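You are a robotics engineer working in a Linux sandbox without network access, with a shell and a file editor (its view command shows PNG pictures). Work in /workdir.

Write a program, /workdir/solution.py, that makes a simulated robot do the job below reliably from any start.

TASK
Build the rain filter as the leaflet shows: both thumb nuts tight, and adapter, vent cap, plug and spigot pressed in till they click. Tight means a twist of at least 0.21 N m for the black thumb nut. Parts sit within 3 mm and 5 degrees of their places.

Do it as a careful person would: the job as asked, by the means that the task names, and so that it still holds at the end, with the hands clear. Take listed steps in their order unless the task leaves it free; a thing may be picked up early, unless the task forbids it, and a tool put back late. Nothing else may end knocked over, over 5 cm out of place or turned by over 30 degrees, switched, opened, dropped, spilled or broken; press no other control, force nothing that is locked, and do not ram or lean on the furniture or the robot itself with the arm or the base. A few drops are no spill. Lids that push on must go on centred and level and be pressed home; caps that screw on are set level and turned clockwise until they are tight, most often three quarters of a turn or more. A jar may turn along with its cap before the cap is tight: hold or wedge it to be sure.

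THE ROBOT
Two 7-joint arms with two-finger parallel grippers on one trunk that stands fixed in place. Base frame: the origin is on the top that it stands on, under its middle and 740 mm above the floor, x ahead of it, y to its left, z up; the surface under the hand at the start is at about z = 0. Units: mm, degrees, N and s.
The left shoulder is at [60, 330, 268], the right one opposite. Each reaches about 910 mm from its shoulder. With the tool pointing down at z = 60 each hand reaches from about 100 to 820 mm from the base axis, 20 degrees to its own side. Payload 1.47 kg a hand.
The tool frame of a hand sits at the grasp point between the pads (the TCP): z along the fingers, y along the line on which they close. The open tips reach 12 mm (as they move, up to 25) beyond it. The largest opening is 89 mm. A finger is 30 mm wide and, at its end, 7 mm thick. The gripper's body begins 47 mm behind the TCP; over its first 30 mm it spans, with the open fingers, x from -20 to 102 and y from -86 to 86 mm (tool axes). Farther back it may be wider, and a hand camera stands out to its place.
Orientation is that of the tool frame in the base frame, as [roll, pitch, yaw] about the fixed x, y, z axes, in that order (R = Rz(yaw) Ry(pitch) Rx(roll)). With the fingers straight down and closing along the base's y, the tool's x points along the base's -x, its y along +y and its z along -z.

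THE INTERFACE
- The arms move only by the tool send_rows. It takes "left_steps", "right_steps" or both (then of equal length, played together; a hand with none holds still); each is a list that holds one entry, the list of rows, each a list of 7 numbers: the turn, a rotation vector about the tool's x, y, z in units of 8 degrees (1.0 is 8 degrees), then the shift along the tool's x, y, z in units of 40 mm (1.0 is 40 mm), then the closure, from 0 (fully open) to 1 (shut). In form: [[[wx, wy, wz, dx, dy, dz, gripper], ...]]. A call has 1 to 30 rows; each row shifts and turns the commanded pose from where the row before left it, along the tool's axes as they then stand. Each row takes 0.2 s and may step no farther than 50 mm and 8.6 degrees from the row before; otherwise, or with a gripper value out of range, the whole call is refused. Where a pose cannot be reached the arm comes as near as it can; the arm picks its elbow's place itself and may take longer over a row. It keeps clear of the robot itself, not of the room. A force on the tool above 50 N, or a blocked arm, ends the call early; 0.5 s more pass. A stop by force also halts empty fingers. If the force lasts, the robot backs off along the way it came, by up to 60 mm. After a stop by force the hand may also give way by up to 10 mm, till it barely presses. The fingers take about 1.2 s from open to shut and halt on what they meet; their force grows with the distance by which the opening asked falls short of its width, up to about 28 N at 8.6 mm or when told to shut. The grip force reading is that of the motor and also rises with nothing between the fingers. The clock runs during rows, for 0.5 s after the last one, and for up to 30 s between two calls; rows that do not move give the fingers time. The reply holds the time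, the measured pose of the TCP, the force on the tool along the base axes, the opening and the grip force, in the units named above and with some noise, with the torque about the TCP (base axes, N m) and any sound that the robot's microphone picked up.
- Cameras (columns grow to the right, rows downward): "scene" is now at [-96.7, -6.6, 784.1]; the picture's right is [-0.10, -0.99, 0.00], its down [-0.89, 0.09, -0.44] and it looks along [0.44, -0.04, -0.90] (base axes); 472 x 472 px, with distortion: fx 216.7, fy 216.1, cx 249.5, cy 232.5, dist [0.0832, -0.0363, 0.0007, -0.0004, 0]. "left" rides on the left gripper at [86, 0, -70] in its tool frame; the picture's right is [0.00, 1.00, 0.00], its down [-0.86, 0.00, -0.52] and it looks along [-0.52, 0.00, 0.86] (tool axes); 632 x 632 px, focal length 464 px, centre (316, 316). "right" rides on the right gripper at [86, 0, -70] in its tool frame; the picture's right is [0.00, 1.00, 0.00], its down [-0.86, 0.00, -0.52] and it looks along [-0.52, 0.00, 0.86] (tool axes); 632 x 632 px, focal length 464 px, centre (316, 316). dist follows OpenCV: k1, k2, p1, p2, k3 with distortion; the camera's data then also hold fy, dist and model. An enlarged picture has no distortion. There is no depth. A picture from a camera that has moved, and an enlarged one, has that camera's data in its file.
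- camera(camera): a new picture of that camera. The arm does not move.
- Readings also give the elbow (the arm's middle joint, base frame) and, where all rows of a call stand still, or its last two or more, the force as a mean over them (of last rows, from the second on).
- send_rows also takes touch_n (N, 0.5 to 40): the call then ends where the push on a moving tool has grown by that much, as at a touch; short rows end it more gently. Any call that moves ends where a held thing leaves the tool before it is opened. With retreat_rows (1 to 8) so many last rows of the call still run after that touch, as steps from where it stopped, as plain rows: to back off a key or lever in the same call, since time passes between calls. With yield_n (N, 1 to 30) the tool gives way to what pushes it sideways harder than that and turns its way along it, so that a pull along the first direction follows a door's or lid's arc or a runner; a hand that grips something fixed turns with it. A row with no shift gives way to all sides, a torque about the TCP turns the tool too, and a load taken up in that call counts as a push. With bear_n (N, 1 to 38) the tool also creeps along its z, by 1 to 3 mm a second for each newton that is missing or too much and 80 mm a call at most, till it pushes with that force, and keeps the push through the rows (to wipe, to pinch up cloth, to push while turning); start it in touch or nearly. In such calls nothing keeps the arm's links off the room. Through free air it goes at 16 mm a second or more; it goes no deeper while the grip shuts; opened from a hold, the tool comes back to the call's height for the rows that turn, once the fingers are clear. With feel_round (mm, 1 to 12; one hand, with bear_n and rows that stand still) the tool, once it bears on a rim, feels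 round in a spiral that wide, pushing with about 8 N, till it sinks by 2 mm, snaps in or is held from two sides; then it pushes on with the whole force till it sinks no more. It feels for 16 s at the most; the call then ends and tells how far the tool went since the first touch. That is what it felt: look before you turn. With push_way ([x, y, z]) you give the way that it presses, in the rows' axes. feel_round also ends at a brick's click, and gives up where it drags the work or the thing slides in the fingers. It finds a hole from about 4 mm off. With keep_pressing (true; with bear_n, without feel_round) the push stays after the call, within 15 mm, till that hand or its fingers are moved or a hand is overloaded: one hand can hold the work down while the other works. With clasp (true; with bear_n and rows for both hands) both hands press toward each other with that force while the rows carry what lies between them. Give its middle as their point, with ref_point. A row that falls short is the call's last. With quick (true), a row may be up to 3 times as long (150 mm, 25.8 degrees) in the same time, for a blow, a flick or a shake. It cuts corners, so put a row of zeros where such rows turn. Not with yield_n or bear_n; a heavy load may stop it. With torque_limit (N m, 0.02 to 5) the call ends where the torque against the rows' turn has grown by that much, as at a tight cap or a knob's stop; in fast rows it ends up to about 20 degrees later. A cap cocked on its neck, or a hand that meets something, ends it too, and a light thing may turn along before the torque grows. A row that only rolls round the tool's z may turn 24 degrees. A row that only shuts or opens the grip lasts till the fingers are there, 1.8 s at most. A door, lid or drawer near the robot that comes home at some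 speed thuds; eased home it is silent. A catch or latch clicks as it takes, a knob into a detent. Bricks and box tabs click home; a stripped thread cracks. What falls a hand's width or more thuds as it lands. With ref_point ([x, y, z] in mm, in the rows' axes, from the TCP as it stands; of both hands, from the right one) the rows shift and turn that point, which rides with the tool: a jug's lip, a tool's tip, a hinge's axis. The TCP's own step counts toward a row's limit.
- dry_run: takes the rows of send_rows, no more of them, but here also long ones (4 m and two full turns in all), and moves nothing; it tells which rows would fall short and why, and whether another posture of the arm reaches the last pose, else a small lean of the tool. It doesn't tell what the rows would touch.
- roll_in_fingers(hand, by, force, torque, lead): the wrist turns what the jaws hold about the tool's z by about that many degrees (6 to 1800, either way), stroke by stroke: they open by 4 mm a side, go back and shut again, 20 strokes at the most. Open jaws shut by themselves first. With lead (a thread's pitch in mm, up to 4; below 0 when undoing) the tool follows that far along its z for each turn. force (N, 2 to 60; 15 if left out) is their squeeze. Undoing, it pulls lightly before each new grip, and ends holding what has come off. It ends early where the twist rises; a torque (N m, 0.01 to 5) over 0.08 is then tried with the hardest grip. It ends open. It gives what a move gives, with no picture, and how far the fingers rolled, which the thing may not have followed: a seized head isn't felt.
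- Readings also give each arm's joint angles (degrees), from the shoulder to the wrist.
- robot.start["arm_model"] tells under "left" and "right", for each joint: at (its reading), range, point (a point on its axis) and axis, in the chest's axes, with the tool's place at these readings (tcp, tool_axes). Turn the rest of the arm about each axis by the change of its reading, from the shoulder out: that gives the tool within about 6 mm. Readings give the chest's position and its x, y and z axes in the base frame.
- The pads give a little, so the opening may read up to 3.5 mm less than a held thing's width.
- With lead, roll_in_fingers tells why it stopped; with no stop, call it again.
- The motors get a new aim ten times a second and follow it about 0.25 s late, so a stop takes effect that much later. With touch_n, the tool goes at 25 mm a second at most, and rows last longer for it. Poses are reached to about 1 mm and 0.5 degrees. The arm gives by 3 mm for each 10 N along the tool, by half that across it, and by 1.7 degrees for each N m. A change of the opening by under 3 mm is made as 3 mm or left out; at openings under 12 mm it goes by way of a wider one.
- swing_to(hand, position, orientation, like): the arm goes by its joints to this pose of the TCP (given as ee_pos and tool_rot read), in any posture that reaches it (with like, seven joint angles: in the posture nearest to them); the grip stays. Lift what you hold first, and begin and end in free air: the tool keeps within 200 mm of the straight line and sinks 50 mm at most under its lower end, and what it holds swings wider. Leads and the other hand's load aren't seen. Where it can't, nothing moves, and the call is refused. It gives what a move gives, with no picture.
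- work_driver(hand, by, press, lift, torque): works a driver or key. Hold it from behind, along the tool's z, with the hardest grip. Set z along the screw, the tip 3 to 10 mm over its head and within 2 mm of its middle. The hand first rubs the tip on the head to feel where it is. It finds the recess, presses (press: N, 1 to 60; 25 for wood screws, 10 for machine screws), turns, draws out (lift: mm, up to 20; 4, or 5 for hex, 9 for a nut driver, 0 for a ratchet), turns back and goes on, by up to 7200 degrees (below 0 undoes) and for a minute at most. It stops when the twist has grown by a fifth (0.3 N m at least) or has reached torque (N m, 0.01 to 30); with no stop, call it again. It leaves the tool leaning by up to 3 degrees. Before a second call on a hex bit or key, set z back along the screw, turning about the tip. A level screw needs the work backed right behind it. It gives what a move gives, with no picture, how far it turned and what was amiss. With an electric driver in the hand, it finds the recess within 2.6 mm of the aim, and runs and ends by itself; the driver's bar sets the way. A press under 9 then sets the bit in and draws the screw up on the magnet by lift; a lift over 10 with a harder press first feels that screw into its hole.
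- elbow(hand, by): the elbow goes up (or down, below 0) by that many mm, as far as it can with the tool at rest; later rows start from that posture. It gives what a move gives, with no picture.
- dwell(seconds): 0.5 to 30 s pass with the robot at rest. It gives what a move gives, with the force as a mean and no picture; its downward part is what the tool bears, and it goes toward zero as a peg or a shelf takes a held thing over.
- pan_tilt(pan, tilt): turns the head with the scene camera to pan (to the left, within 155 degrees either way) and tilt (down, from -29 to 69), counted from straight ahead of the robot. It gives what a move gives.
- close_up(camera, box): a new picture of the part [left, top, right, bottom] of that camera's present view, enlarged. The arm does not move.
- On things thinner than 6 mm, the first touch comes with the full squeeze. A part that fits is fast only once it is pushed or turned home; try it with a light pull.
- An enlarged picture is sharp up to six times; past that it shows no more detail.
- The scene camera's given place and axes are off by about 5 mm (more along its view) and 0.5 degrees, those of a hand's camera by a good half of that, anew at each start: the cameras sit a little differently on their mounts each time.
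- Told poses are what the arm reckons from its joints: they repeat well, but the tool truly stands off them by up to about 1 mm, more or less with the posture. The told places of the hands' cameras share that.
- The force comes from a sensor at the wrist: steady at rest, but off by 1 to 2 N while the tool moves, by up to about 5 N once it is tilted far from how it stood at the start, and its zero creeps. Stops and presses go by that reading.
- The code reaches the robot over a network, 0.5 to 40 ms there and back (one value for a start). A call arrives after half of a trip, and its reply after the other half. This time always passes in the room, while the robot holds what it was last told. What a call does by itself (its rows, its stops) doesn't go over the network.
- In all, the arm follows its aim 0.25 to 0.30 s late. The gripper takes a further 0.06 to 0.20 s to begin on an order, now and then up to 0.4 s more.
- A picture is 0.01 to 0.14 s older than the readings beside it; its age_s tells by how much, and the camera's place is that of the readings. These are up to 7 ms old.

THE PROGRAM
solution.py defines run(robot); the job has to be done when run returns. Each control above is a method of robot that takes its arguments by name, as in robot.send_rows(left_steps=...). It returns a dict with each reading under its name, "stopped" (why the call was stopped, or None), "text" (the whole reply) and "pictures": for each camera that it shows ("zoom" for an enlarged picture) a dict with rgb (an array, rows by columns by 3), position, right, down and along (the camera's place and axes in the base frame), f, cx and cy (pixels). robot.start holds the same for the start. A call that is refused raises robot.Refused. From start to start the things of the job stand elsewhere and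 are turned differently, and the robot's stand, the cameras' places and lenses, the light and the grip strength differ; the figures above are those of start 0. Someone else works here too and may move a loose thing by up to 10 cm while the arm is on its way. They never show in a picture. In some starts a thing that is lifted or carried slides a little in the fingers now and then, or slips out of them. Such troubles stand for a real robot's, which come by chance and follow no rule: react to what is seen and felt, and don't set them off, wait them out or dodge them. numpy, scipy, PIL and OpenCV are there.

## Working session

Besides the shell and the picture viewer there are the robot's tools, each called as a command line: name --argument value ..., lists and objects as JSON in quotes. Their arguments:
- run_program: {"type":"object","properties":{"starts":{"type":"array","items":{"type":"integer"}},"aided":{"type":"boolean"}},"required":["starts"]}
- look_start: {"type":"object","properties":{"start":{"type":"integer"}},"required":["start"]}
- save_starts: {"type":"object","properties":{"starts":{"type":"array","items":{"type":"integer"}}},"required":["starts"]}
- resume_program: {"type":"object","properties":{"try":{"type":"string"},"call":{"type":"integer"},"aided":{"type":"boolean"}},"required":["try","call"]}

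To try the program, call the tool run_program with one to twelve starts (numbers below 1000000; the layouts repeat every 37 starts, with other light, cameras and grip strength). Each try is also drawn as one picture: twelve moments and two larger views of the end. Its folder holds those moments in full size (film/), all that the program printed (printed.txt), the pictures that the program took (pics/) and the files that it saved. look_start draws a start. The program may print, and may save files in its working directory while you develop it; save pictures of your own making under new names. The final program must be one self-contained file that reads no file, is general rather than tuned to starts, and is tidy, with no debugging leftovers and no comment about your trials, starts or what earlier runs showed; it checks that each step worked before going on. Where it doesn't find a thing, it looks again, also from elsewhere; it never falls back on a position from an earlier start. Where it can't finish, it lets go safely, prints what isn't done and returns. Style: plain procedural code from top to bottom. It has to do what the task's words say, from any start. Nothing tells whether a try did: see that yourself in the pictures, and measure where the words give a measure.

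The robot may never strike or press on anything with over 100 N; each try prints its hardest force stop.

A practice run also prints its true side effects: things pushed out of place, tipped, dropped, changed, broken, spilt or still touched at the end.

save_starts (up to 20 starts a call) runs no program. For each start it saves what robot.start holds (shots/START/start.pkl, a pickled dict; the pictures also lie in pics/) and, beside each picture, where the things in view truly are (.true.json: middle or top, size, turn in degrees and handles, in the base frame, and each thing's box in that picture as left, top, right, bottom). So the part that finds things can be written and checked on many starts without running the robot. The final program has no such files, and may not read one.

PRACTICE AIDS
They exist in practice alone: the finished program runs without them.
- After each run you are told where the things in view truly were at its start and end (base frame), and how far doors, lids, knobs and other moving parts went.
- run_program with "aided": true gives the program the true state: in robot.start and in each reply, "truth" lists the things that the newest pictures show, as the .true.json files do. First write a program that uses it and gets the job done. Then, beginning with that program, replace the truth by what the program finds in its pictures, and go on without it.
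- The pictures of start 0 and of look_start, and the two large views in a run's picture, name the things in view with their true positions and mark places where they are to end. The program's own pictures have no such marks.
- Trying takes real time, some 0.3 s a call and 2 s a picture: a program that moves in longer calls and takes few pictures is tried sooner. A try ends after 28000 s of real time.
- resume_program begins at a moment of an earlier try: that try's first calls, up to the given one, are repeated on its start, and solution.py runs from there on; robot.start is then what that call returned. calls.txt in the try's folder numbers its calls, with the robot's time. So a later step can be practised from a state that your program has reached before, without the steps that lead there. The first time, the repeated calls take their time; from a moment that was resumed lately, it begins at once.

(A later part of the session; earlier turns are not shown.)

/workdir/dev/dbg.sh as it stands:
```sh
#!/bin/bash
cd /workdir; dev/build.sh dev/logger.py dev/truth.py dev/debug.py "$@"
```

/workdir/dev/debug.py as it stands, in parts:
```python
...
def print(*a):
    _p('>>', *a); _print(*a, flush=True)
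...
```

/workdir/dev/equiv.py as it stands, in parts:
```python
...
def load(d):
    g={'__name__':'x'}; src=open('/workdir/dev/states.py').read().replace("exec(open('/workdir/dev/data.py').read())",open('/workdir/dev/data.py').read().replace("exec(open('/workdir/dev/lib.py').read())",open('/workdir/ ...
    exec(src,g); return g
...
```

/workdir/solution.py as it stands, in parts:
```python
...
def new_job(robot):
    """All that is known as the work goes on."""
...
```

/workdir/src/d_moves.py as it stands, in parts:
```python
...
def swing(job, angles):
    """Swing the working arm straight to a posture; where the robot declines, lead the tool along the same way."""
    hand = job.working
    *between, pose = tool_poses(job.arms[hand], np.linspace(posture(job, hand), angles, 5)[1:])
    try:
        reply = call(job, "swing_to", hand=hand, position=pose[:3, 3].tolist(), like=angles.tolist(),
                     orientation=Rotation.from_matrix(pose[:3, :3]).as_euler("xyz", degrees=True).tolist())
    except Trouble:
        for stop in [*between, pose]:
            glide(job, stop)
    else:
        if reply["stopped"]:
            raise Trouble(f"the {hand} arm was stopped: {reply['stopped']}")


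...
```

View /workdir/runs/038_start125/film.png

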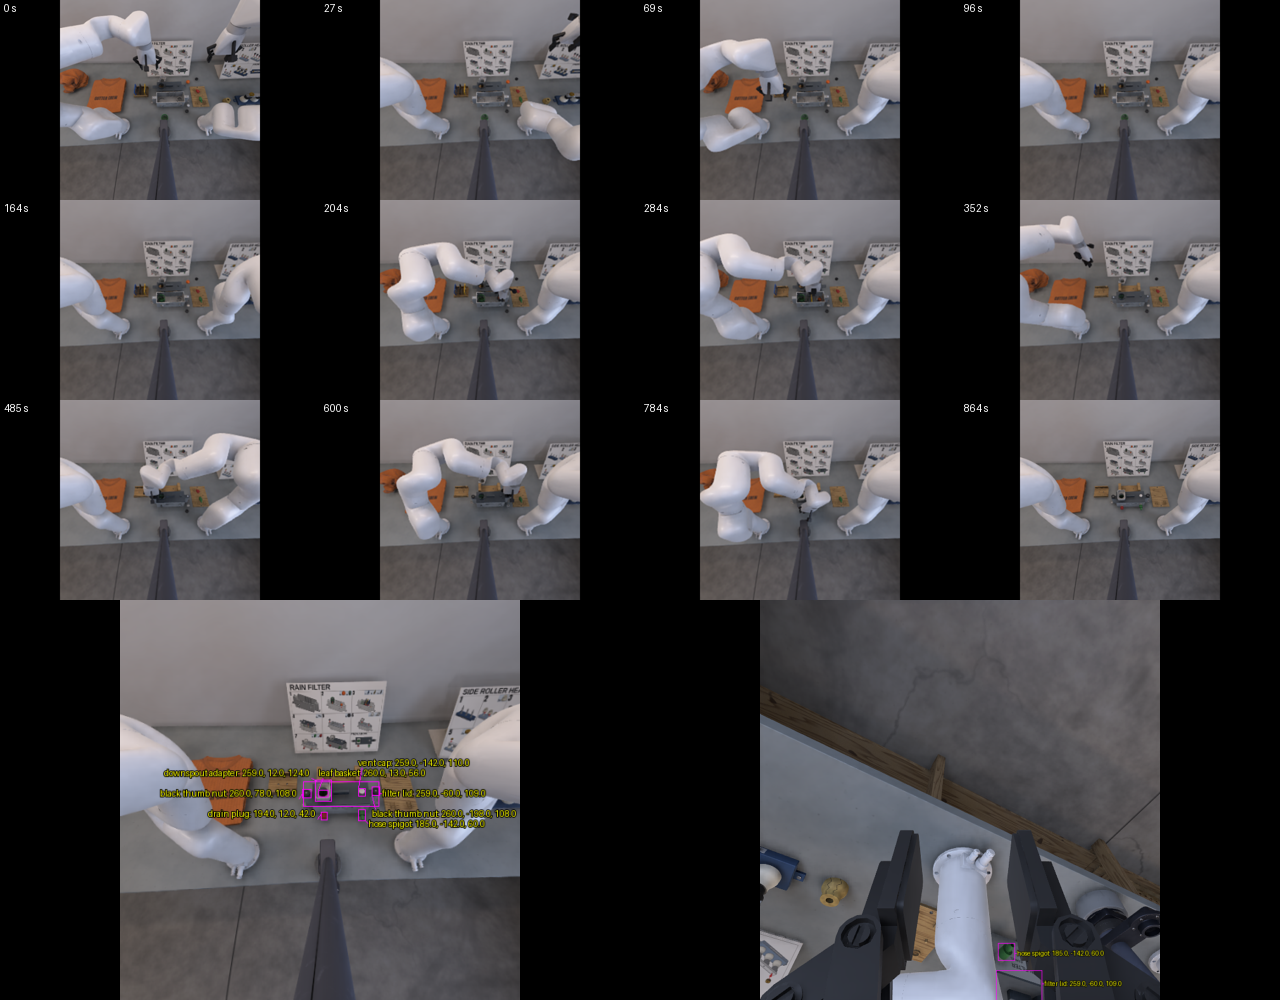

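```bash
cd /workdir; ls runs/038_start125 runs/038_start125/film; ls runs/038_start125/pics | wc -l; head -c 1500 runs/038_start125/calls.txt; echo; tail -5 runs/038_start125/calls.txt; cat runs/038_start125/printed.txt; du -sh runs; df -h /workdir | tail -1
```

```text
runs/038_start125:
calls.txt
film
film.png
pics
printed.txt
solution.py

runs/038_start125/film:
00_0s.png
01_27s.png
02_69s.png
03_96s.png
04_164s.png
05_204s.png
06_284s.png
07_352s.png
08_485s.png
09_600s.png
10_784s.png
11_864s.png
188
1 2.7 s swing_to
2 4.5 s swing_to
3 6.9 s swing_to
4 8.7 s swing_to
5 11.6 s swing_to
6 14.6 s swing_to
7 16.6 s send_rows
8 16.6 s camera
9 17.9 s send_rows
10 17.9 s camera
11 19.5 s send_rows
12 19.5 s camera
13 21.6 s send_rows
14 21.6 s camera
15 24.8 s swing_to
16 25.5 s send_rows
17 25.5 s camera
18 27.5 s swing_to
19 29.1 s swing_to
20 31.4 s swing_to
21 33.8 s swing_to
22 36.3 s swing_to
23 38.8 s swing_to
24 41.3 s send_rows
25 41.3 s camera
26 42.7 s send_rows
27 42.7 s camera
28 44.1 s send_rows
29 44.1 s camera
30 46.3 s send_rows
31 46.3 s camera
32 48.0 s swing_to
33 49.4 s swing_to
34 50.1 s send_rows
35 50.1 s camera
36 62.7 s swing_to
37 63.4 s send_rows
38 63.5 s camera
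39 66.5 s swing_to
40 67.2 s send_rows
41 67.2 s camera
42 69.2 s swing_to
43 69.9 s send_rows
44 69.9 s camera
45 72.4 s swing_to
46 73.1 s send_rows
47 73.1 s camera
48 75.1 s swing_to
49 75.8 s send_rows
50 75.8 s camera
51 78.0 s swing_to
52 78.8 s send_rows
53 78.8 s camera
54 81.4 s swing_to
55 83.0 s send_rows
56 83.0 s camera
57 85.3 s swing_to
58 86.1 s send_rows
59 86.1 s camera
60 89.4 s swing_to
61 92.0 s swing_to
62 93.8 s swing_to
63 96.3 s swing_to
64 100.2 s swing_to
65 101.0 s send_rows
66 101.0 s camera
67 121.9 s send_rows
68 123.6 s swing_to
69 125.3 s swing_to
70 127.0 s swing_to
71 128.7 s swing_to
72 129.4 s send_rows
73 129.4 s camera
74 130.7 s send_rows
75 130.7 s camera
76 132.1 s send_rows
77 133.0 s send_rows
78 134.0 s send_rows
79 134.9 s send_rows
80 137.3 s s
571 854.7 s swing_to
572 857.4 s swing_to
573 859.2 s swing_to
574 861.6 s swing_to
575 864.0 s swing_to
the rain filter is built
8.2G	runs
/dev/vda        252G  9.9G   72G  13% /
```

```bash
cd /workdir && ls runs/038_start125/pics | head -8; cat runs/038_start125/pics/$(ls runs/038_start125/pics | grep json | sed -n 30p); echo; cat > dev/inside.py <<'EOF'
"""inside.py OUT RUN...: for each try, the last picture that shows the open housing with ball and plates, with the seats drawn in."""
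import sys, glob, json, os
import numpy as np, cv2
Y0 = {}
def cam(j):
    return np.array(j['position']), np.array([j['right'], j['down'], j['along']]), j['f'], np.array([j['cx'], j['cy']])
def proj(c, p):
    l = (np.atleast_2d(p) - c[0]) @ c[1].T
    return l[:, :2] / l[:, 2:] * c[2] + c[3] - 0.5, l[:, 2]
tiles = []
for arg in sys.argv[2:]:
    run, y0 = arg.split(':'); y0 = float(y0)
    best = None
    for f in sorted(glob.glob(f'runs/{run}/pics/*.json')):
        j = json.load(open(f))
        if 'scene' in f or 'position' not in j: continue
        c = cam(j); img = cv2.imread(f[:-5] + '.png') if os.path.exists(f[:-5] + '.png') else cv2.imread(f[:-5] + '.jpg')
        def col(p):
            px, z = proj(c, p); x, y = px[0]
            if z[0] < 10 or not (4 < x < 627 and 4 < y < 627): return None
            return np.median(img[int(y) - 3:int(y) + 4, int(x) - 3:int(x) + 4].reshape(-1, 3), 0)[::-1] + 8.
        blue = [col([260 + dx, y0 - 40, 92]) for dx in (-25, 0, 25)]
        yellow = [col([260 + dx, y0 - 10, 92]) for dx in (-25, 0, 25)]
        if any(b is not None and b[2] > 1.6 * b[0] for b in blue) and any(b is not None and b[1] > 1.6 * b[2] for b in yellow) and c[0][2] < 330:
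            sc = sum(b is not None and b[2] > 1.5 * b[0] for b in blue) + sum(b is not None and b[1] > 1.5 * b[2] for b in yellow)
            if not best or sc >= best[0] - 1: best = (sc, f, c, img)
    if not best:
        print(run, 'none'); continue
    sc, f, c, img = best; print(run, f, sc)
    for y in (20, -10, -40):
        for p in proj(c, [[260 + a, y0 + y + b, 92] for a in (-38, 38) for b in (-3, 3)])[0]:
            cv2.circle(img, tuple(int(v) for v in p), 3, (255, 0, 255), -1)
    cv2.circle(img, tuple(int(v) for v in proj(c, [260, y0 - 82, 38])[0][0]), 4, (255, 0, 255), -1)
    cv2.putText(img, run, (8, 28), 0, 0.9, (0, 255, 255), 2)
    tiles.append(cv2.resize(img, (420, 420), interpolation=cv2.INTER_AREA))
n = min(4, len(tiles))
while len(tiles) % n: tiles.append(tiles[0] * 0)
cv2.imwrite(sys.argv[1], np.vstack([np.hstack(tiles[i:i + n]) for i in range(0, len(tiles), n)]))
EOF
python3 dev/inside.py /tmp/in.png 038_start125:-60 038_start126:40
```

```text
000_left.json
000_left.png
000_right.json
000_right.png
000_scene.json
000_scene.png
010_right.json
010_right.png
{"position": [493.6, -306.4, 144.8], "right": [-0.8671, -0.4981, 0.0057], "down": [-0.4566, 0.7993, 0.3906], "along": [-0.1992, 0.3361, -0.9205], "f": 463.8, "cx": 316.0, "cy": 316.0, "age_s": 0.091}
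038_start125 runs/038_start125/pics/248_left.json 4
038_start126 runs/038_start126/pics/253_left.json 6
```

View /tmp/in.png

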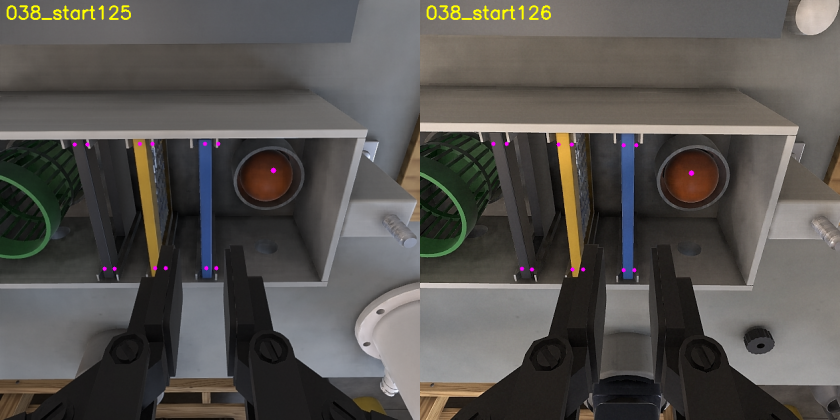

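run_program --starts '[127,128,129,130,131,132,133,134,135,136,137,138]' --aided false

```text
start 127: the program ran to its end; ended at 924 s after 600 calls; force stops 0; side effects: none; picture: runs/039_start127/film.png
truly, at the start (base frame, mm): weir plate middle [365.0, 700.0, 44.0], turned -90.0 degrees; coarse screen middle [365.0, 658.0, 44.0], turned -90.0 degrees; fine screen middle [365.0, 742.0, 44.0], turned -90.0 degrees; leaf basket middle [57.0, 610.0, 36.0], turned -15.0 degrees; float ball middle [476.0, 376.0, 18.0], turned -4.0 degrees; filter lid middle [390.0, 440.0, 64.0], turned -90.0 degrees; black thumb nut middle [76.0, 101.0, 8.0], turned 128.0 degrees; black thumb nut middle [466.0, 171.0, 8.0], turned 86.0 degrees; downspout adapter middle [246.0, 684.0, 22.0], turned -152.0 degrees; vent cap middle [311.0, 49.0, 10.0], turned -140.0 degrees; drain plug middle [306.0, 167.0, 21.0], turned -95.0 degrees; hose spigot middle [239.0, 168.0, 21.0], turned -95.0 degrees; roller leaflet middle [584.0, -270.0, 133.0], turned -90.0 degrees; brass thumb nut middle [250.0, -185.0, 113.0], turned -90.0 degrees; steel roller middle [250.0, -185.0, 78.0], turned 90.0 degrees; cracked roller middle [245.0, -50.0, 20.0], turned -90.0 degrees
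truly, at the end (base frame, mm): filter lid middle [260.0, 439.0, 109.0], turned -90.0 degrees; black thumb nut middle [260.0, 302.0, 108.0], turned 106.0 degrees; vent cap middle [260.0, 357.0, 110.0], turned -69.0 degrees; hose spigot middle [185.0, 358.0, 60.0], turned -90.0 degrees
the rain filter is built

start 128: the program ran to its end; ended at 954 s after 621 calls; force stops 0; side effects: none; picture: runs/039_start128/film.png
truly, at the start (base frame, mm): weir plate middle [365.0, 200.0, 44.0], turned -90.0 degrees; coarse screen middle [365.0, 158.0, 44.0], turned -90.0 degrees; fine screen middle [365.0, 242.0, 44.0], turned -90.0 degrees; leaf basket middle [265.0, 238.0, 36.0], turned 164.0 degrees; float ball middle [172.0, -204.0, 18.0], turned -48.0 degrees; filter lid middle [390.0, -60.0, 64.0], turned -90.0 degrees; black thumb nut middle [487.0, -267.0, 8.0], turned -76.0 degrees; black thumb nut middle [360.0, -331.0, 16.0], turned 55.0 degrees; downspout adapter middle [162.0, 250.0, 22.0], turned -63.0 degrees; vent cap middle [376.0, -472.0, 10.0], turned 26.0 degrees; drain plug middle [243.0, -292.0, 25.0], turned -90.0 degrees; hose spigot middle [253.0, -331.0, 21.0], turned -94.0 degrees; filter leaflet middle [603.0, 30.0, 133.0], turned -84.0 degrees; cracked roller middle [245.0, -550.0, 20.0], turned -90.0 degrees
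truly, at the end (base frame, mm): leaf basket middle [261.0, 13.0, 56.0], turned 166.0 degrees; filter lid middle [260.0, -61.0, 109.0], turned -90.0 degrees; black thumb nut middle [260.0, -198.0, 108.0], turned -84.0 degrees; black thumb nut middle [260.0, 78.0, 108.0], turned 53.0 degrees; downspout adapter middle [260.0, 11.0, 124.0], turned 90.0 degrees; vent cap middle [260.0, -143.0, 110.0], turned 101.0 degrees; drain plug middle [194.0, 12.0, 42.0], turned -90.0 degrees; hose spigot middle [185.0, -142.0, 60.0], turned -90.0 degrees
the rain filter is built

start 129: the program ran to its end; ended at 984 s after 626 calls; force stops 0; side effects: none; picture: runs/039_start129/film.png
truly, at the start (base frame, mm): weir plate middle [365.0, 200.0, 44.0], turned -90.0 degrees; coarse screen middle [365.0, 158.0, 44.0], turned -90.0 degrees; fine screen middle [365.0, 242.0, 44.0], turned -90.0 degrees; leaf basket middle [155.0, -23.0, 36.0], turned -73.0 degrees; float ball middle [209.0, -238.0, 18.0], turned 7.0 degrees; filter lid middle [390.0, -60.0, 64.0], turned -90.0 degrees; black thumb nut middle [464.0, -288.0, 8.0], turned 160.0 degrees; black thumb nut middle [349.0, -265.0, 16.0], turned -29.0 degrees; downspout adapter middle [15.0, 142.0, 22.0], turned -148.0 degrees; vent cap middle [259.0, -449.0, 10.0], turned -157.0 degrees; drain plug middle [263.0, -311.0, 21.0], turned -75.0 degrees; hose spigot middle [233.0, -364.0, 25.0], turned -90.0 degrees; filter leaflet middle [577.0, -12.0, 133.0], turned -89.0 degrees; cracked roller middle [245.0, -550.0, 20.0], turned -90.0 degrees
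truly, at the end (base frame, mm): leaf basket middle [261.0, 13.0, 56.0], turned -59.0 degrees; filter lid middle [260.0, -60.0, 109.0], turned -90.0 degrees; black thumb nut middle [260.0, -198.0, 108.0], turned 154.0 degrees; black thumb nut middle [260.0, 78.0, 108.0], turned -30.0 degrees; downspout adapter middle [260.0, 12.0, 124.0], turned 90.0 degrees; vent cap middle [261.0, -142.0, 110.0], turned -71.0 degrees; drain plug middle [194.0, 12.0, 42.0], turned -90.0 degrees; hose spigot middle [185.0, -142.0, 60.0], turned -90.0 degrees
vent cap: it is not where it was
spigot: it lies otherwise than it seemed to
the rain filter is built

start 130: the program ran to its end; ended at 1009 s after 668 calls; force stops 0; side effects: none; picture: runs/039_start130/film.png
truly, at the start (base frame, mm): weir plate middle [365.0, 400.0, 44.0], turned -90.0 degrees; coarse screen middle [365.0, 358.0, 44.0], turned -90.0 degrees; fine screen middle [365.0, 442.0, 44.0], turned -90.0 degrees; leaf basket middle [121.0, 107.0, 36.0], turned 174.0 degrees; float ball middle [459.0, 181.0, 18.0], turned 143.0 degrees; filter lid middle [390.0, 140.0, 64.0], turned -90.0 degrees; black thumb nut middle [399.0, -193.0, 16.0], turned 86.0 degrees; black thumb nut middle [478.0, -35.0, 8.0], turned 50.0 degrees; downspout adapter middle [184.0, 407.0, 22.0], turned -61.0 degrees; vent cap middle [246.0, -32.0, 13.0], turned 46.0 degrees; drain plug middle [244.0, -115.0, 21.0], turned -85.0 degrees; hose spigot middle [233.0, -164.0, 25.0], turned -90.0 degrees; filter leaflet middle [628.0, 102.0, 133.0], turned -92.0 degrees
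truly, at the end (base frame, mm): leaf basket middle [259.0, 212.0, 56.0], turned 164.0 degrees; filter lid middle [261.0, 139.0, 109.0], turned -90.0 degrees; black thumb nut middle [260.0, 278.0, 108.0], turned 147.0 degrees; black thumb nut middle [260.0, 2.0, 108.0], turned -5.0 degrees; downspout adapter middle [261.0, 211.0, 124.0], turned -90.0 degrees; vent cap middle [261.0, 57.0, 110.0], turned 75.0 degrees; drain plug middle [194.0, 212.0, 42.0], turned -90.0 degrees; hose spigot middle [185.0, 58.0, 60.0], turned -90.0 degrees
basket: it does not sit in its place
basket: it does not sit in its place
adapter: it has slid in the fingers
the rain filter is built

start 131: the program ran to its end; ended at 957 s after 643 calls; force stops 0; side effects: none; picture: runs/039_start131/film.png
truly, at the start (base frame, mm): weir plate middle [365.0, 100.0, 44.0], turned -90.0 degrees; coarse screen middle [365.0, 58.0, 44.0], turned -90.0 degrees; fine screen middle [365.0, 142.0, 44.0], turned -90.0 degrees; leaf basket middle [137.0, -177.0, 36.0], turned -37.0 degrees; float ball middle [384.0, -547.0, 18.0], turned 76.0 degrees; filter lid middle [390.0, -160.0, 64.0], turned -90.0 degrees; black thumb nut middle [432.0, -351.0, 8.0], turned 103.0 degrees; black thumb nut middle [336.0, -454.0, 16.0], turned -107.0 degrees; downspout adapter middle [165.0, 103.0, 22.0], turned 82.0 degrees; vent cap middle [296.0, -386.0, 18.0], turned -178.0 degrees; drain plug middle [243.0, -392.0, 25.0], turned -90.0 degrees; hose spigot middle [268.0, -421.0, 21.0], turned 74.0 degrees; cracked roller middle [245.0, -650.0, 20.0], turned -90.0 degrees; filter leaflet middle [603.0, -183.0, 133.0], turned -96.0 degrees
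truly, at the end (base frame, mm): leaf basket middle [261.0, -89.0, 56.0], turned -24.0 degrees; filter lid middle [260.0, -161.0, 109.0], turned -90.0 degrees; black thumb nut middle [260.0, -298.0, 108.0], turned 78.0 degrees; black thumb nut middle [260.0, -22.0, 108.0], turned -49.0 degrees; downspout adapter middle [260.0, -89.0, 124.0], turned 90.0 degrees; vent cap middle [260.0, -243.0, 110.0], turned -148.0 degrees; drain plug middle [194.0, -88.0, 42.0], turned -90.0 degrees; hose spigot middle [185.0, -242.0, 60.0], turned 90.0 degrees
the rain filter is built

start 132: the program ran to its end; ended at 959 s after 637 calls; force stops 0; side effects: none; picture: runs/039_start132/film.png
truly, at the start (base frame, mm): weir plate middle [365.0, 150.0, 44.0], turned -90.0 degrees; coarse screen middle [365.0, 108.0, 44.0], turned -90.0 degrees; fine screen middle [365.0, 192.0, 44.0], turned -90.0 degrees; leaf basket middle [174.0, 69.0, 36.0], turned 29.0 degrees; float ball middle [482.0, -373.0, 18.0], turned -175.0 degrees; filter lid middle [390.0, -110.0, 64.0], turned -90.0 degrees; black thumb nut middle [345.0, -467.0, 8.0], turned -94.0 degrees; black thumb nut middle [139.0, -162.0, 8.0], turned 34.0 degrees; downspout adapter middle [476.0, 120.0, 22.0], turned 167.0 degrees; vent cap middle [314.0, -295.0, 13.0], turned -27.0 degrees; drain plug middle [239.0, -342.0, 25.0], turned -90.0 degrees; hose spigot middle [271.0, -402.0, 21.0], turned -65.0 degrees; filter leaflet middle [635.0, -59.0, 133.0], turned -92.0 degrees; cracked roller middle [245.0, -600.0, 20.0], turned -90.0 degrees
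truly, at the end (base frame, mm): leaf basket middle [260.0, -38.0, 56.0], turned 12.0 degrees; filter lid middle [260.0, -110.0, 109.0], turned -90.0 degrees; black thumb nut middle [260.0, 28.0, 108.0], turned -37.0 degrees; black thumb nut middle [260.0, -248.0, 108.0], turned -5.0 degrees; downspout adapter middle [259.0, -38.0, 124.0], turned -90.0 degrees; vent cap middle [260.0, -192.0, 110.0], turned -30.0 degrees; drain plug middle [194.0, -38.0, 42.0], turned -90.0 degrees; hose spigot middle [185.0, -192.0, 60.0], turned -90.0 degrees
basket: it lies otherwise than it seemed to
the rain filter is built

start 133: the program ran to its end; ended at 864 s after 593 calls; force stops 0; side effects: none; picture: runs/039_start133/film.png
truly, at the start (base frame, mm): weir plate middle [365.0, 300.0, 44.0], turned -90.0 degrees; coarse screen middle [365.0, 258.0, 44.0], turned -90.0 degrees; fine screen middle [365.0, 342.0, 44.0], turned -90.0 degrees; leaf basket middle [99.0, 147.0, 36.0], turned 101.0 degrees; float ball middle [244.0, -339.0, 18.0], turned -122.0 degrees; filter lid middle [390.0, 40.0, 64.0], turned -90.0 degrees; black thumb nut middle [148.0, -11.0, 8.0], turned -21.0 degrees; black thumb nut middle [74.0, -141.0, 8.0], turned -6.0 degrees; downspout adapter middle [477.0, 248.0, 22.0], turned -114.0 degrees; vent cap middle [161.0, -128.0, 10.0], turned 154.0 degrees; drain plug middle [245.0, -216.0, 21.0], turned -95.0 degrees; hose spigot middle [340.0, -171.0, 21.0], turned 59.0 degrees; folded crew t-shirt middle [358.0, 588.0, 29.0], turned -89.0 degrees; folded crew t-shirt middle [365.0, 591.0, 9.0], turned -91.0 degrees; filter leaflet middle [644.0, 40.0, 133.0], turned -90.0 degrees
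truly, at the end (base frame, mm): leaf basket middle [260.0, 113.0, 56.0], turned 100.0 degrees; filter lid middle [260.0, 40.0, 109.0], turned -90.0 degrees; black thumb nut middle [260.0, -98.0, 108.0], turned -137.0 degrees; black thumb nut middle [260.0, 178.0, 108.0], turned -8.0 degrees; downspout adapter middle [260.0, 112.0, 124.0], turned -90.0 degrees; vent cap middle [260.0, -42.0, 110.0], turned 168.0 degrees; drain plug middle [194.0, 112.0, 42.0], turned -90.0 degrees; hose spigot middle [185.0, -42.0, 60.0], turned 90.0 degrees
the rain filter is built

start 134: the program ran to its end; ended at 1059 s after 671 calls; force stops 0; side effects: none; picture: runs/039_start134/film.png
truly, at the start (base frame, mm): weir plate middle [365.0, 200.0, 44.0], turned -90.0 degrees; coarse screen middle [365.0, 158.0, 44.0], turned -90.0 degrees; fine screen middle [365.0, 242.0, 44.0], turned -90.0 degrees; leaf basket middle [158.0, 91.0, 36.0], turned -167.0 degrees; float ball middle [147.0, -181.0, 18.0], turned -39.0 degrees; filter lid middle [390.0, -60.0, 64.0], turned -90.0 degrees; black thumb nut middle [561.0, -355.0, 8.0], turned -106.0 degrees; black thumb nut middle [469.0, -226.0, 8.0], turned -102.0 degrees; downspout adapter middle [210.0, 267.0, 22.0], turned 83.0 degrees; vent cap middle [484.0, -154.0, 10.0], turned -180.0 degrees; drain plug middle [345.0, -313.0, 21.0], turned -118.0 degrees; hose spigot middle [277.0, -311.0, 21.0], turned -69.0 degrees; filter leaflet middle [622.0, -5.0, 133.0], turned -92.0 degrees
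truly, at the end (base frame, mm): leaf basket middle [260.0, 13.0, 56.0], turned 178.0 degrees; filter lid middle [260.0, -61.0, 109.0], turned -90.0 degrees; black thumb nut middle [260.0, 78.0, 108.0], turned -62.0 degrees; black thumb nut middle [260.0, -198.0, 108.0], turned -158.0 degrees; downspout adapter middle [260.0, 11.0, 124.0], turned 90.0 degrees; vent cap middle [260.0, -143.0, 110.0], turned 180.0 degrees; drain plug middle [194.0, 12.0, 42.0], turned -90.0 degrees; hose spigot middle [185.0, -142.0, 60.0], turned 90.0 degrees
ball: it has slid in the fingers
fine screen: it has slid in the fingers
fine screen: it has slid in the fingers
lid: it has slid in the fingers
adapter: it has slid in the fingers
adapter: it has slid in the fingers
spigot: it lies otherwise than it seemed to
spigot: the left arm was stopped: stopped (left hand): the held thing left the tool; the commanded pose is now the measured one
the rain filter is built

start 135: the program ran to its end; ended at 899 s after 588 calls; force stops 0; side effects: none; picture: runs/039_start135/film.png
truly, at the start (base frame, mm): weir plate middle [365.0, 100.0, 44.0], turned -90.0 degrees; coarse screen middle [365.0, 58.0, 44.0], turned -90.0 degrees; fine screen middle [365.0, 142.0, 44.0], turned -90.0 degrees; leaf basket middle [152.0, -154.0, 36.0], turned 84.0 degrees; float ball middle [466.0, -237.0, 18.0], turned -71.0 degrees; filter lid middle [390.0, -160.0, 64.0], turned -90.0 degrees; black thumb nut middle [83.0, -142.0, 8.0], turned 55.0 degrees; black thumb nut middle [403.0, -538.0, 8.0], turned -114.0 degrees; downspout adapter middle [149.0, 71.0, 22.0], turned -88.0 degrees; vent cap middle [405.0, -372.0, 18.0], turned -99.0 degrees; drain plug middle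 [279.0, -416.0, 21.0], turned -68.0 degrees; hose spigot middle [351.0, -426.0, 21.0], turned -118.0 degrees; filter leaflet middle [634.0, -275.0, 133.0], turned -88.0 degrees
truly, at the end (base frame, mm): leaf basket middle [260.0, -89.0, 56.0], turned 99.0 degrees; filter lid middle [259.0, -161.0, 109.0], turned -90.0 degrees; black thumb nut middle [260.0, -298.0, 108.0], turned 0.0 degrees; black thumb nut middle [260.0, -22.0, 108.0], turned -10.0 degrees; downspout adapter middle [259.0, -89.0, 124.0], turned -90.0 degrees; vent cap middle [259.0, -243.0, 110.0], turned -99.0 degrees; drain plug middle [194.0, -88.0, 42.0], turned -90.0 degrees; hose spigot middle [185.0, -242.0, 60.0], turned -90.0 degrees
the rain filter is built

start 136: the program ran to its end; ended at 929 s after 602 calls; force stops 0; side effects: none; picture: runs/039_start136/film.png
truly, at the start (base frame, mm): weir plate middle [365.0, -100.0, 44.0], turned -90.0 degrees; coarse screen middle [365.0, -142.0, 44.0], turned -90.0 degrees; fine screen middle [365.0, -58.0, 44.0], turned -90.0 degrees; leaf basket middle [185.0, -79.0, 36.0], turned -78.0 degrees; float ball middle [339.0, -734.0, 18.0], turned -149.0 degrees; filter lid middle [390.0, -360.0, 64.0], turned -90.0 degrees; black thumb nut middle [117.0, -637.0, 8.0], turned -87.0 degrees; black thumb nut middle [465.0, -734.0, 8.0], turned -115.0 degrees; downspout adapter middle [151.0, -186.0, 22.0], turned -53.0 degrees; vent cap middle [384.0, -513.0, 10.0], turned 53.0 degrees; drain plug middle [304.0, -628.0, 21.0], turned -71.0 degrees; hose spigot middle [240.0, -639.0, 21.0], turned -88.0 degrees; brass thumb nut middle [250.0, -985.0, 113.0], turned -90.0 degrees; cracked roller middle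 [245.0, -850.0, 20.0], turned -90.0 degrees; folded crew t-shirt middle [359.0, 188.0, 29.0], turned -89.0 degrees; steel roller middle [250.0, -985.0, 78.0], turned 90.0 degrees
truly, at the end (base frame, mm): leaf basket middle [259.0, -289.0, 56.0], turned 117.0 degrees; filter lid middle [260.0, -360.0, 109.0], turned -90.0 degrees; black thumb nut middle [260.0, -498.0, 108.0], turned -99.0 degrees; black thumb nut middle [260.0, -222.0, 108.0], turned -46.0 degrees; downspout adapter middle [260.0, -288.0, 124.0], turned -90.0 degrees; drain plug middle [195.0, -288.0, 42.0], turned -90.0 degrees
weir plate: it has slid in the fingers
plug: no free way for the right arm
plug: no free way for the right arm
the rain filter is built

start 137: the program ran to its end; ended at 912 s after 603 calls; force stops 0; side effects: none; picture: runs/039_start137/film.png
truly, at the start (base frame, mm): weir plate middle [365.0, 300.0, 44.0], turned -90.0 degrees; coarse screen middle [365.0, 258.0, 44.0], turned -90.0 degrees; fine screen middle [365.0, 342.0, 44.0], turned -90.0 degrees; leaf basket middle [239.0, 294.0, 36.0], turned -103.0 degrees; float ball middle [445.0, -109.0, 18.0], turned 94.0 degrees; filter lid middle [390.0, 40.0, 64.0], turned -90.0 degrees; black thumb nut middle [135.0, -233.0, 8.0], turned -5.0 degrees; black thumb nut middle [196.0, -85.0, 8.0], turned 35.0 degrees; downspout adapter middle [140.0, 14.0, 22.0], turned 45.0 degrees; vent cap middle [464.0, 141.0, 10.0], turned 58.0 degrees; drain plug middle [303.0, -216.0, 21.0], turned -92.0 degrees; hose spigot middle [233.0, -264.0, 25.0], turned -90.0 degrees; filter leaflet middle [614.0, -56.0, 133.0], turned -92.0 degrees; folded crew t-shirt middle [359.0, 588.0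, 29.0], turned -89.0 degrees; folded crew t-shirt middle [366.0, 591.0, 9.0], turned -91.0 degrees
truly, at the end (base frame, mm): leaf basket middle [260.0, 113.0, 56.0], turned -133.0 degrees; filter lid middle [260.0, 40.0, 109.0], turned -90.0 degrees; black thumb nut middle [260.0, -98.0, 108.0], turned -133.0 degrees; black thumb nut middle [260.0, 178.0, 108.0], turned 92.0 degrees; downspout adapter middle [260.0, 112.0, 124.0], turned 90.0 degrees; vent cap middle [260.0, -42.0, 110.0], turned -14.0 degrees; drain plug middle [194.0, 112.0, 42.0], turned -90.0 degrees; hose spigot middle [185.0, -42.0, 60.0], turned -90.0 degrees
vent cap: the fingers did not close on it
vent cap: it lies otherwise than it seemed to
the rain filter is built

start 138: the program ran to its end; ended at 875 s after 560 calls; force stops 0; side effects: none; picture: runs/039_start138/film.png
truly, at the start (base frame, mm): weir plate middle [365.0, 400.0, 44.0], turned -90.0 degrees; coarse screen middle [365.0, 358.0, 44.0], turned -90.0 degrees; fine screen middle [365.0, 442.0, 44.0], turned -90.0 degrees; leaf basket middle [119.0, 126.0, 36.0], turned -128.0 degrees; float ball middle [463.0, -176.0, 18.0], turned -166.0 degrees; filter lid middle [390.0, 140.0, 64.0], turned -90.0 degrees; black thumb nut middle [371.0, -165.0, 16.0], turned -49.0 degrees; black thumb nut middle [171.0, 14.0, 8.0], turned 88.0 degrees; downspout adapter middle [162.0, 446.0, 22.0], turned -125.0 degrees; vent cap middle [238.0, -37.0, 12.0], turned 142.0 degrees; drain plug middle [327.0, -114.0, 21.0], turned -94.0 degrees; hose spigot middle [256.0, -132.0, 21.0], turned -79.0 degrees; filter leaflet middle [573.0, 238.0, 133.0], turned -84.0 degrees
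truly, at the end (base frame, mm): leaf basket middle [260.0, 211.0, 56.0], turned -159.0 degrees; filter lid middle [260.0, 139.0, 109.0], turned -90.0 degrees; black thumb nut middle [260.0, 278.0, 108.0], turned -3.0 degrees; black thumb nut middle [260.0, 2.0, 108.0], turned 126.0 degrees; downspout adapter middle [260.0, 211.0, 124.0], turned -90.0 degrees; vent cap middle [261.0, 57.0, 110.0], turned 108.0 degrees; drain plug middle [194.0, 212.0, 42.0], turned -90.0 degrees; hose spigot middle [185.0, 58.0, 60.0], turned -90.0 degrees
the rain filter is built
```

```bash
cd /workdir; python3 dev/inside.py /tmp/in.png 039_start127:440 039_start128:-60 039_start129:-60 039_start130:140 039_start131:-160 039_start132:-110 039_start133:40 039_start134:-60 039_start135:-160 039_start136:-360 039_start137:40 039_start138:140; for r in 127 136; do ls runs/039_start$r/pics | grep png | tail -12 | tr '\n' ' '; echo; done
```

```text
039_start127 runs/039_start127/pics/243_left.json 6
039_start128 runs/039_start128/pics/247_left.json 6
039_start129 runs/039_start129/pics/252_left.json 6
039_start130 runs/039_start130/pics/357_left.json 6
039_start131 runs/039_start131/pics/247_left.json 6
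039_start132 runs/039_start132/pics/267_right.json 6
039_start133 runs/039_start133/pics/262_left.json 6
039_start134 runs/039_start134/pics/247_left.json 6
039_start135 runs/039_start135/pics/248_left.json 6
039_start136 runs/039_start136/pics/248_right.json 6
039_start137 runs/039_start137/pics/264_left.json 6
039_start138 runs/039_start138/pics/253_left.json 6
559_left.png 561_left.png 583_right.png 585_right.png 592_right.png 596_right.png 598_right.png 616_left.png 619_left.png 623_left.png 629_left.png 630_left.png 
565_right.png 568_right.png 591_right.png 593_right.png 601_right.png 607_right.png 609_right.png 624_right.png 626_right.png 633_right.png 639_right.png 642_right.png 
```

View /tmp/in.png

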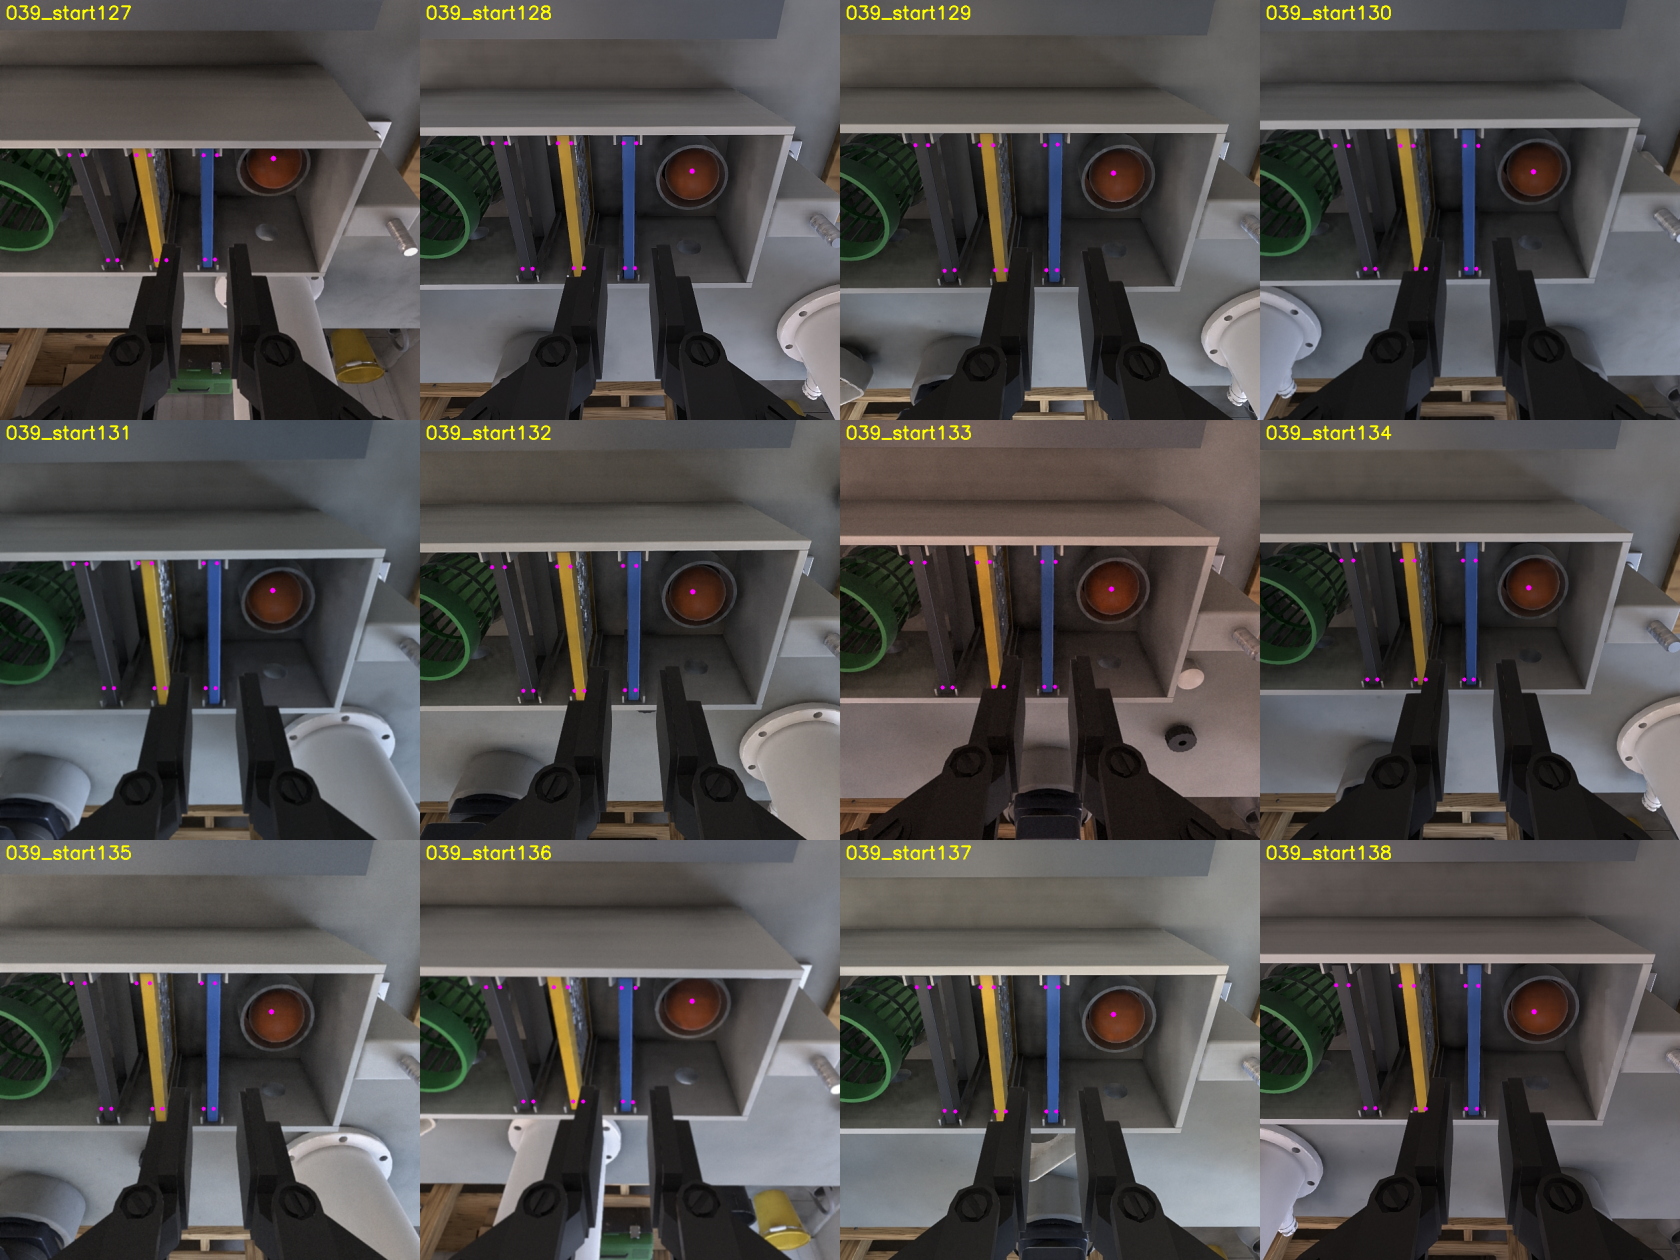

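```bash
cd /workdir && cat > /tmp/m.py <<'EOF'
import sys, cv2, numpy as np
t=[]
for f in sys.argv[3:]:
    i=cv2.imread(f); i=cv2.resize(i,(int(sys.argv[2]),)*2,interpolation=cv2.INTER_AREA); cv2.putText(i,f.split('/')[-3][-3:]+' '+f.split('/')[-1],(5,18),0,0.55,(0,255,255),2); t.append(i)
n=min(4,len(t))
while len(t)%n: t.append(t[0]*0)
cv2.imwrite(sys.argv[1],np.vstack([np.hstack(t[i:i+n]) for i in range(0,len(t),n)]))
EOF
python3 /tmp/m.py /tmp/e.png 420 runs/039_start127/pics/{559_left,561_left,592_right,596_right,598_right,616_left,629_left,630_left}.png runs/039_start136/pics/{609_right,624_right,639_right,642_right}.png; tail -3 runs/039_start127/calls.txt; tail -3 runs/039_start136/calls.txt
```

```text
598 919.4 s send_rows
599 921.9 s swing_to
600 923.6 s swing_to
600 925.5 s send_rows
601 927.1 s swing_to
602 929.4 s swing_to
```

View /tmp/e.png

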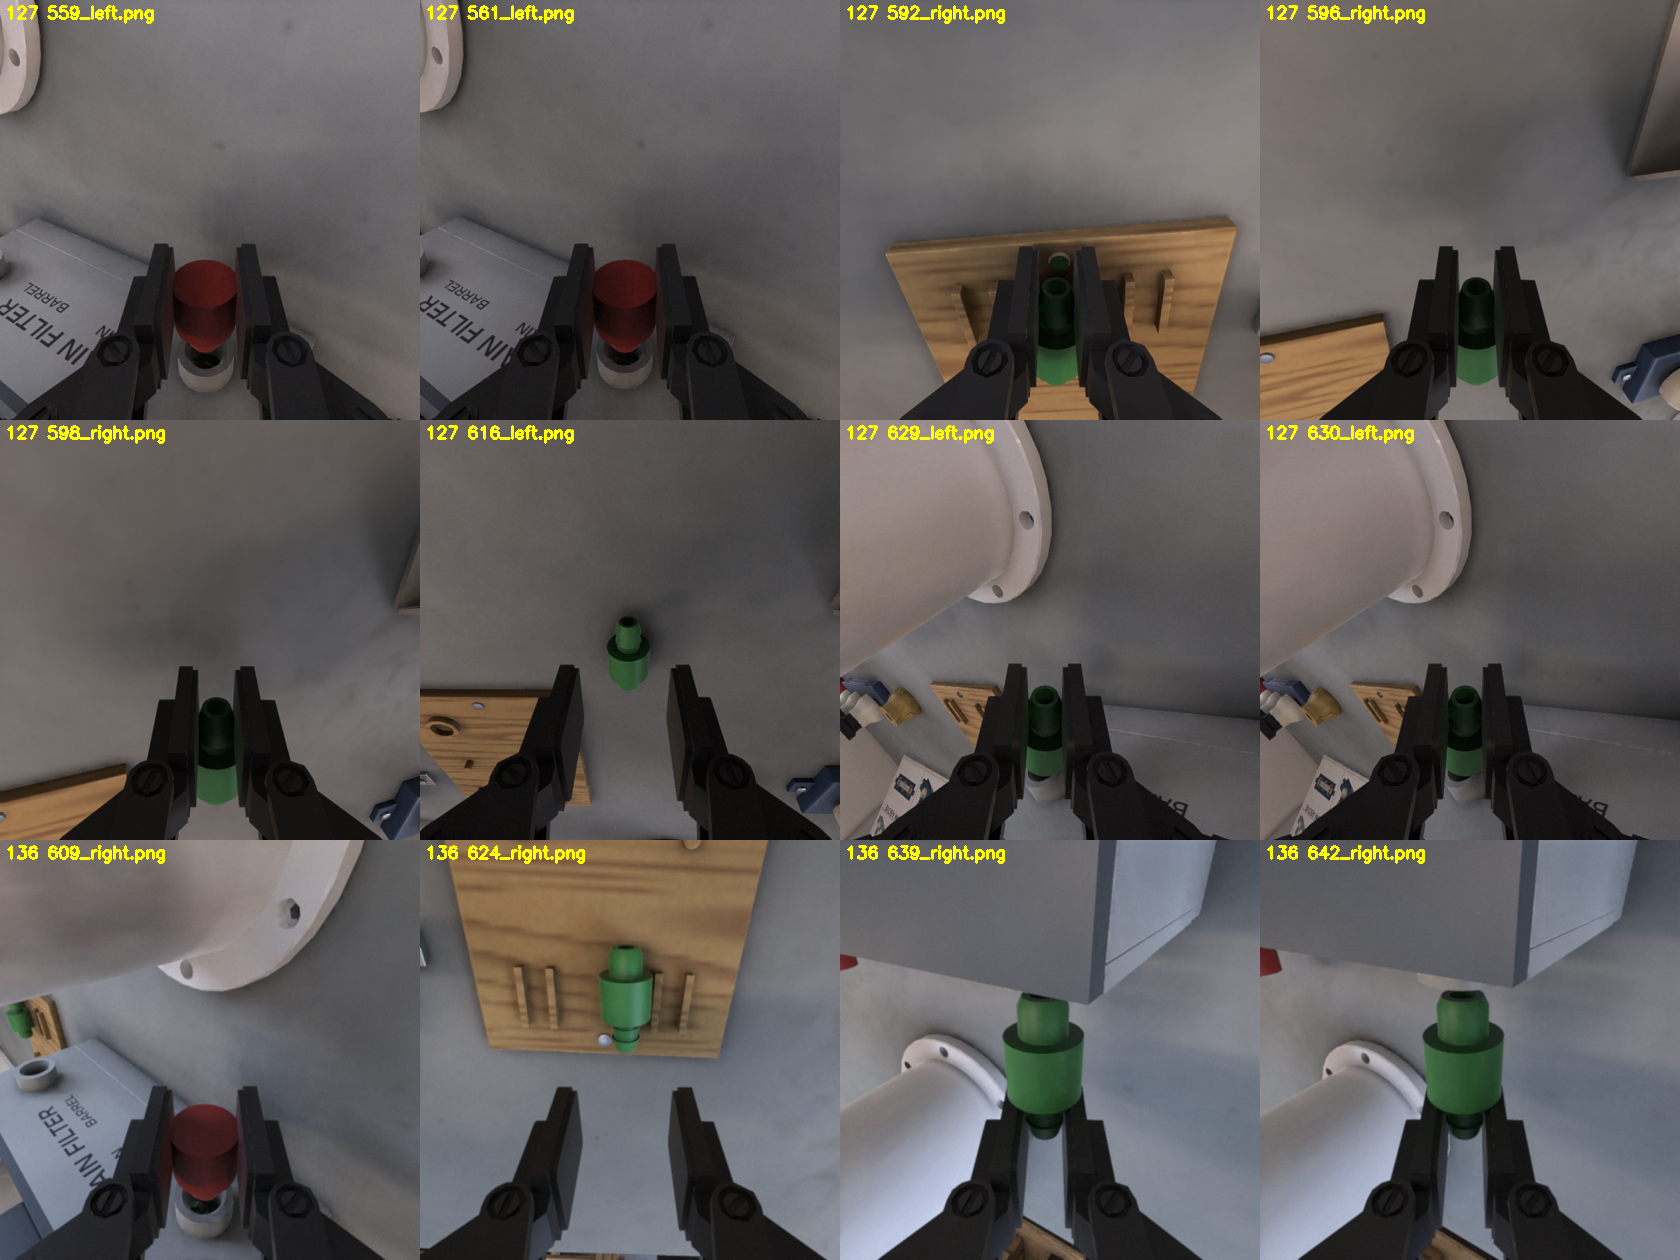

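```bash
cd /workdir && cp solution.py dev/keep/solution_039.py && md5sum solution.py runs/039_start127/solution.py && cat > dev/inspect.py <<'EOF'

def run(robot):
    job = new_job(robot) if "arm_model" in robot.start else None
    print(sorted(robot.start))
EOF
cat dev/mkresume.py; cat dev/truth.py | head -30
```

```text
bc2827cf1c7e9e930009905bedd9d310  solution.py
bc2827cf1c7e9e930009905bedd9d310  runs/039_start127/solution.py
# mkresume.py RUN PART [extra.py]: build a solution.py that goes on from the mount of PART (or from call N) in RUN
exec(open('/workdir/dev/states.py').read())
import base64, subprocess, zlib
run,part=sys.argv[1:3]; R=Run(run)
if part.isdigit(): n=int(part); job=job_at(R,n); part=[p for p in SEATS if p not in job.seated][0] if len(sys.argv)<5 else sys.argv[4]
else: n=[k[0] for k in R.states if not isinstance(k,int) and k[1]==part][0]; job=R.states[(n,part)]
blob=base64.b64encode(zlib.compress(pickle.dumps(vars(job)))).decode()
open('/workdir/dev/_resume.py','w').write(f'''
import base64 as _b64, zlib as _zlib
def _go(job):
    try:
        for name in list(SEATS)[list(SEATS).index({part!r}):]: mount(job, name)
    except Trouble as t: print('giving up', t)
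    let_go(job)
def _run(robot):
    job = new_job_like(robot, _pickle.loads(_zlib.decompress(_b64.b64decode({blob!r}))))
    _J[0] = job; robot.n = {n}
    _go(job)
def new_job_like(robot, d):
    job = SimpleNamespace(**d); job.robot = robot; job.chance = np.random.default_rng(0)
    if 'left_ee_pos' in robot.start: job.now = robot.start
    return job
''')
subprocess.run(['/workdir/dev/dbg.sh','dev/_resume.py']+[a for a in sys.argv[3:4] if a!='-'])
print('resume',run,'at call',n)
TRUE={'weir plate':'weir plate','coarse screen':'coarse screen','fine screen':'fine screen','leaf basket':'basket','float ball':'ball','filter lid':'lid',
 'downspout adapter':'adapter','vent cap':'vent cap','drain plug':'plug','hose spigot':'spigot','filter leaflet':'leaflet','black thumb nut':'first nut'}
MID={'basket':36,'ball':0,'lid':13.5,'adapter':21.5,'vent cap':9.5,'plug':4.5,'spigot':14,'first nut':8,'second nut':8,'weir plate':36,'coarse screen':36,'fine screen':36}
def true_places(things):
    P={}
    for t in things:
        n=TRUE.get(t['name'])
        if not n: continue
        if n=='first nut' and n in P: n='second nut'
        c=np.array(t['centre'],float)
        if n=='leaflet': P[n]=shift(c[0],c[1])@turn(z=t['yaw']+90)@shift(-96.5); continue
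        R=turn(z=t['yaw'])@turn(x=t['tilt'])@turn(z=90)
        if n=='ball': R=np.eye(4)
        P[n]=frame(c)@R@shift(z=-MID[n])
        if t['tilt']==0 and n not in('ball',): P[n][2,3]=t['foot_top_z'][0]
    return P
def true_fixtures(P):
    H=shift(260,round(P['lid'][1,3]))
    return {'housing':H,'stand':H@shift(130),'rack':H@shift(105,260),'board':H@shift(45,-268),'neighbours':H,'verge':H}
def goals(H):
    L=H@shift(z=RIM)
    G={'basket':(H@shift(0,BASKET_Y,FLOOR),-85*UP),'ball':(H@shift(0,BALL_Y,50.5),-75*UP)}
    for n,y in SLOTS.items(): G[n]=(H@shift(0,y,FLOOR),-85*UP)
    G['lid']=(L,-35*UP)
    G['first nut']=(L@shift(0,STUD_Y,3),-35*UP); G['second nut']=(L@shift(0,-STUD_Y,3),-35*UP)
    G['adapter']=(L@shift(0,BASKET_Y,3),-35*UP); G['vent cap']=(L@shift(0,BALL_Y,3),-35*UP)
    for n,p in PORTS.items(): G[n]=(H@p,np.array([25.,0,0]))
    return G
def heading(v): return np.degrees(np.arctan2(v[1], v[0]))
def lean_of(grip): return round(float(np.degrees(np.arccos(np.clip(-grip.pose[2,2],-1,1)))))
```

save_starts --starts '[127,136]'

```text
shots/127: start.pkl, pics/000_scene.true.json, pics/000_right.true.json, pics/000_left.true.json
shots/136: start.pkl, pics/000_scene.true.json, pics/000_right.true.json, pics/000_left.true.json
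```

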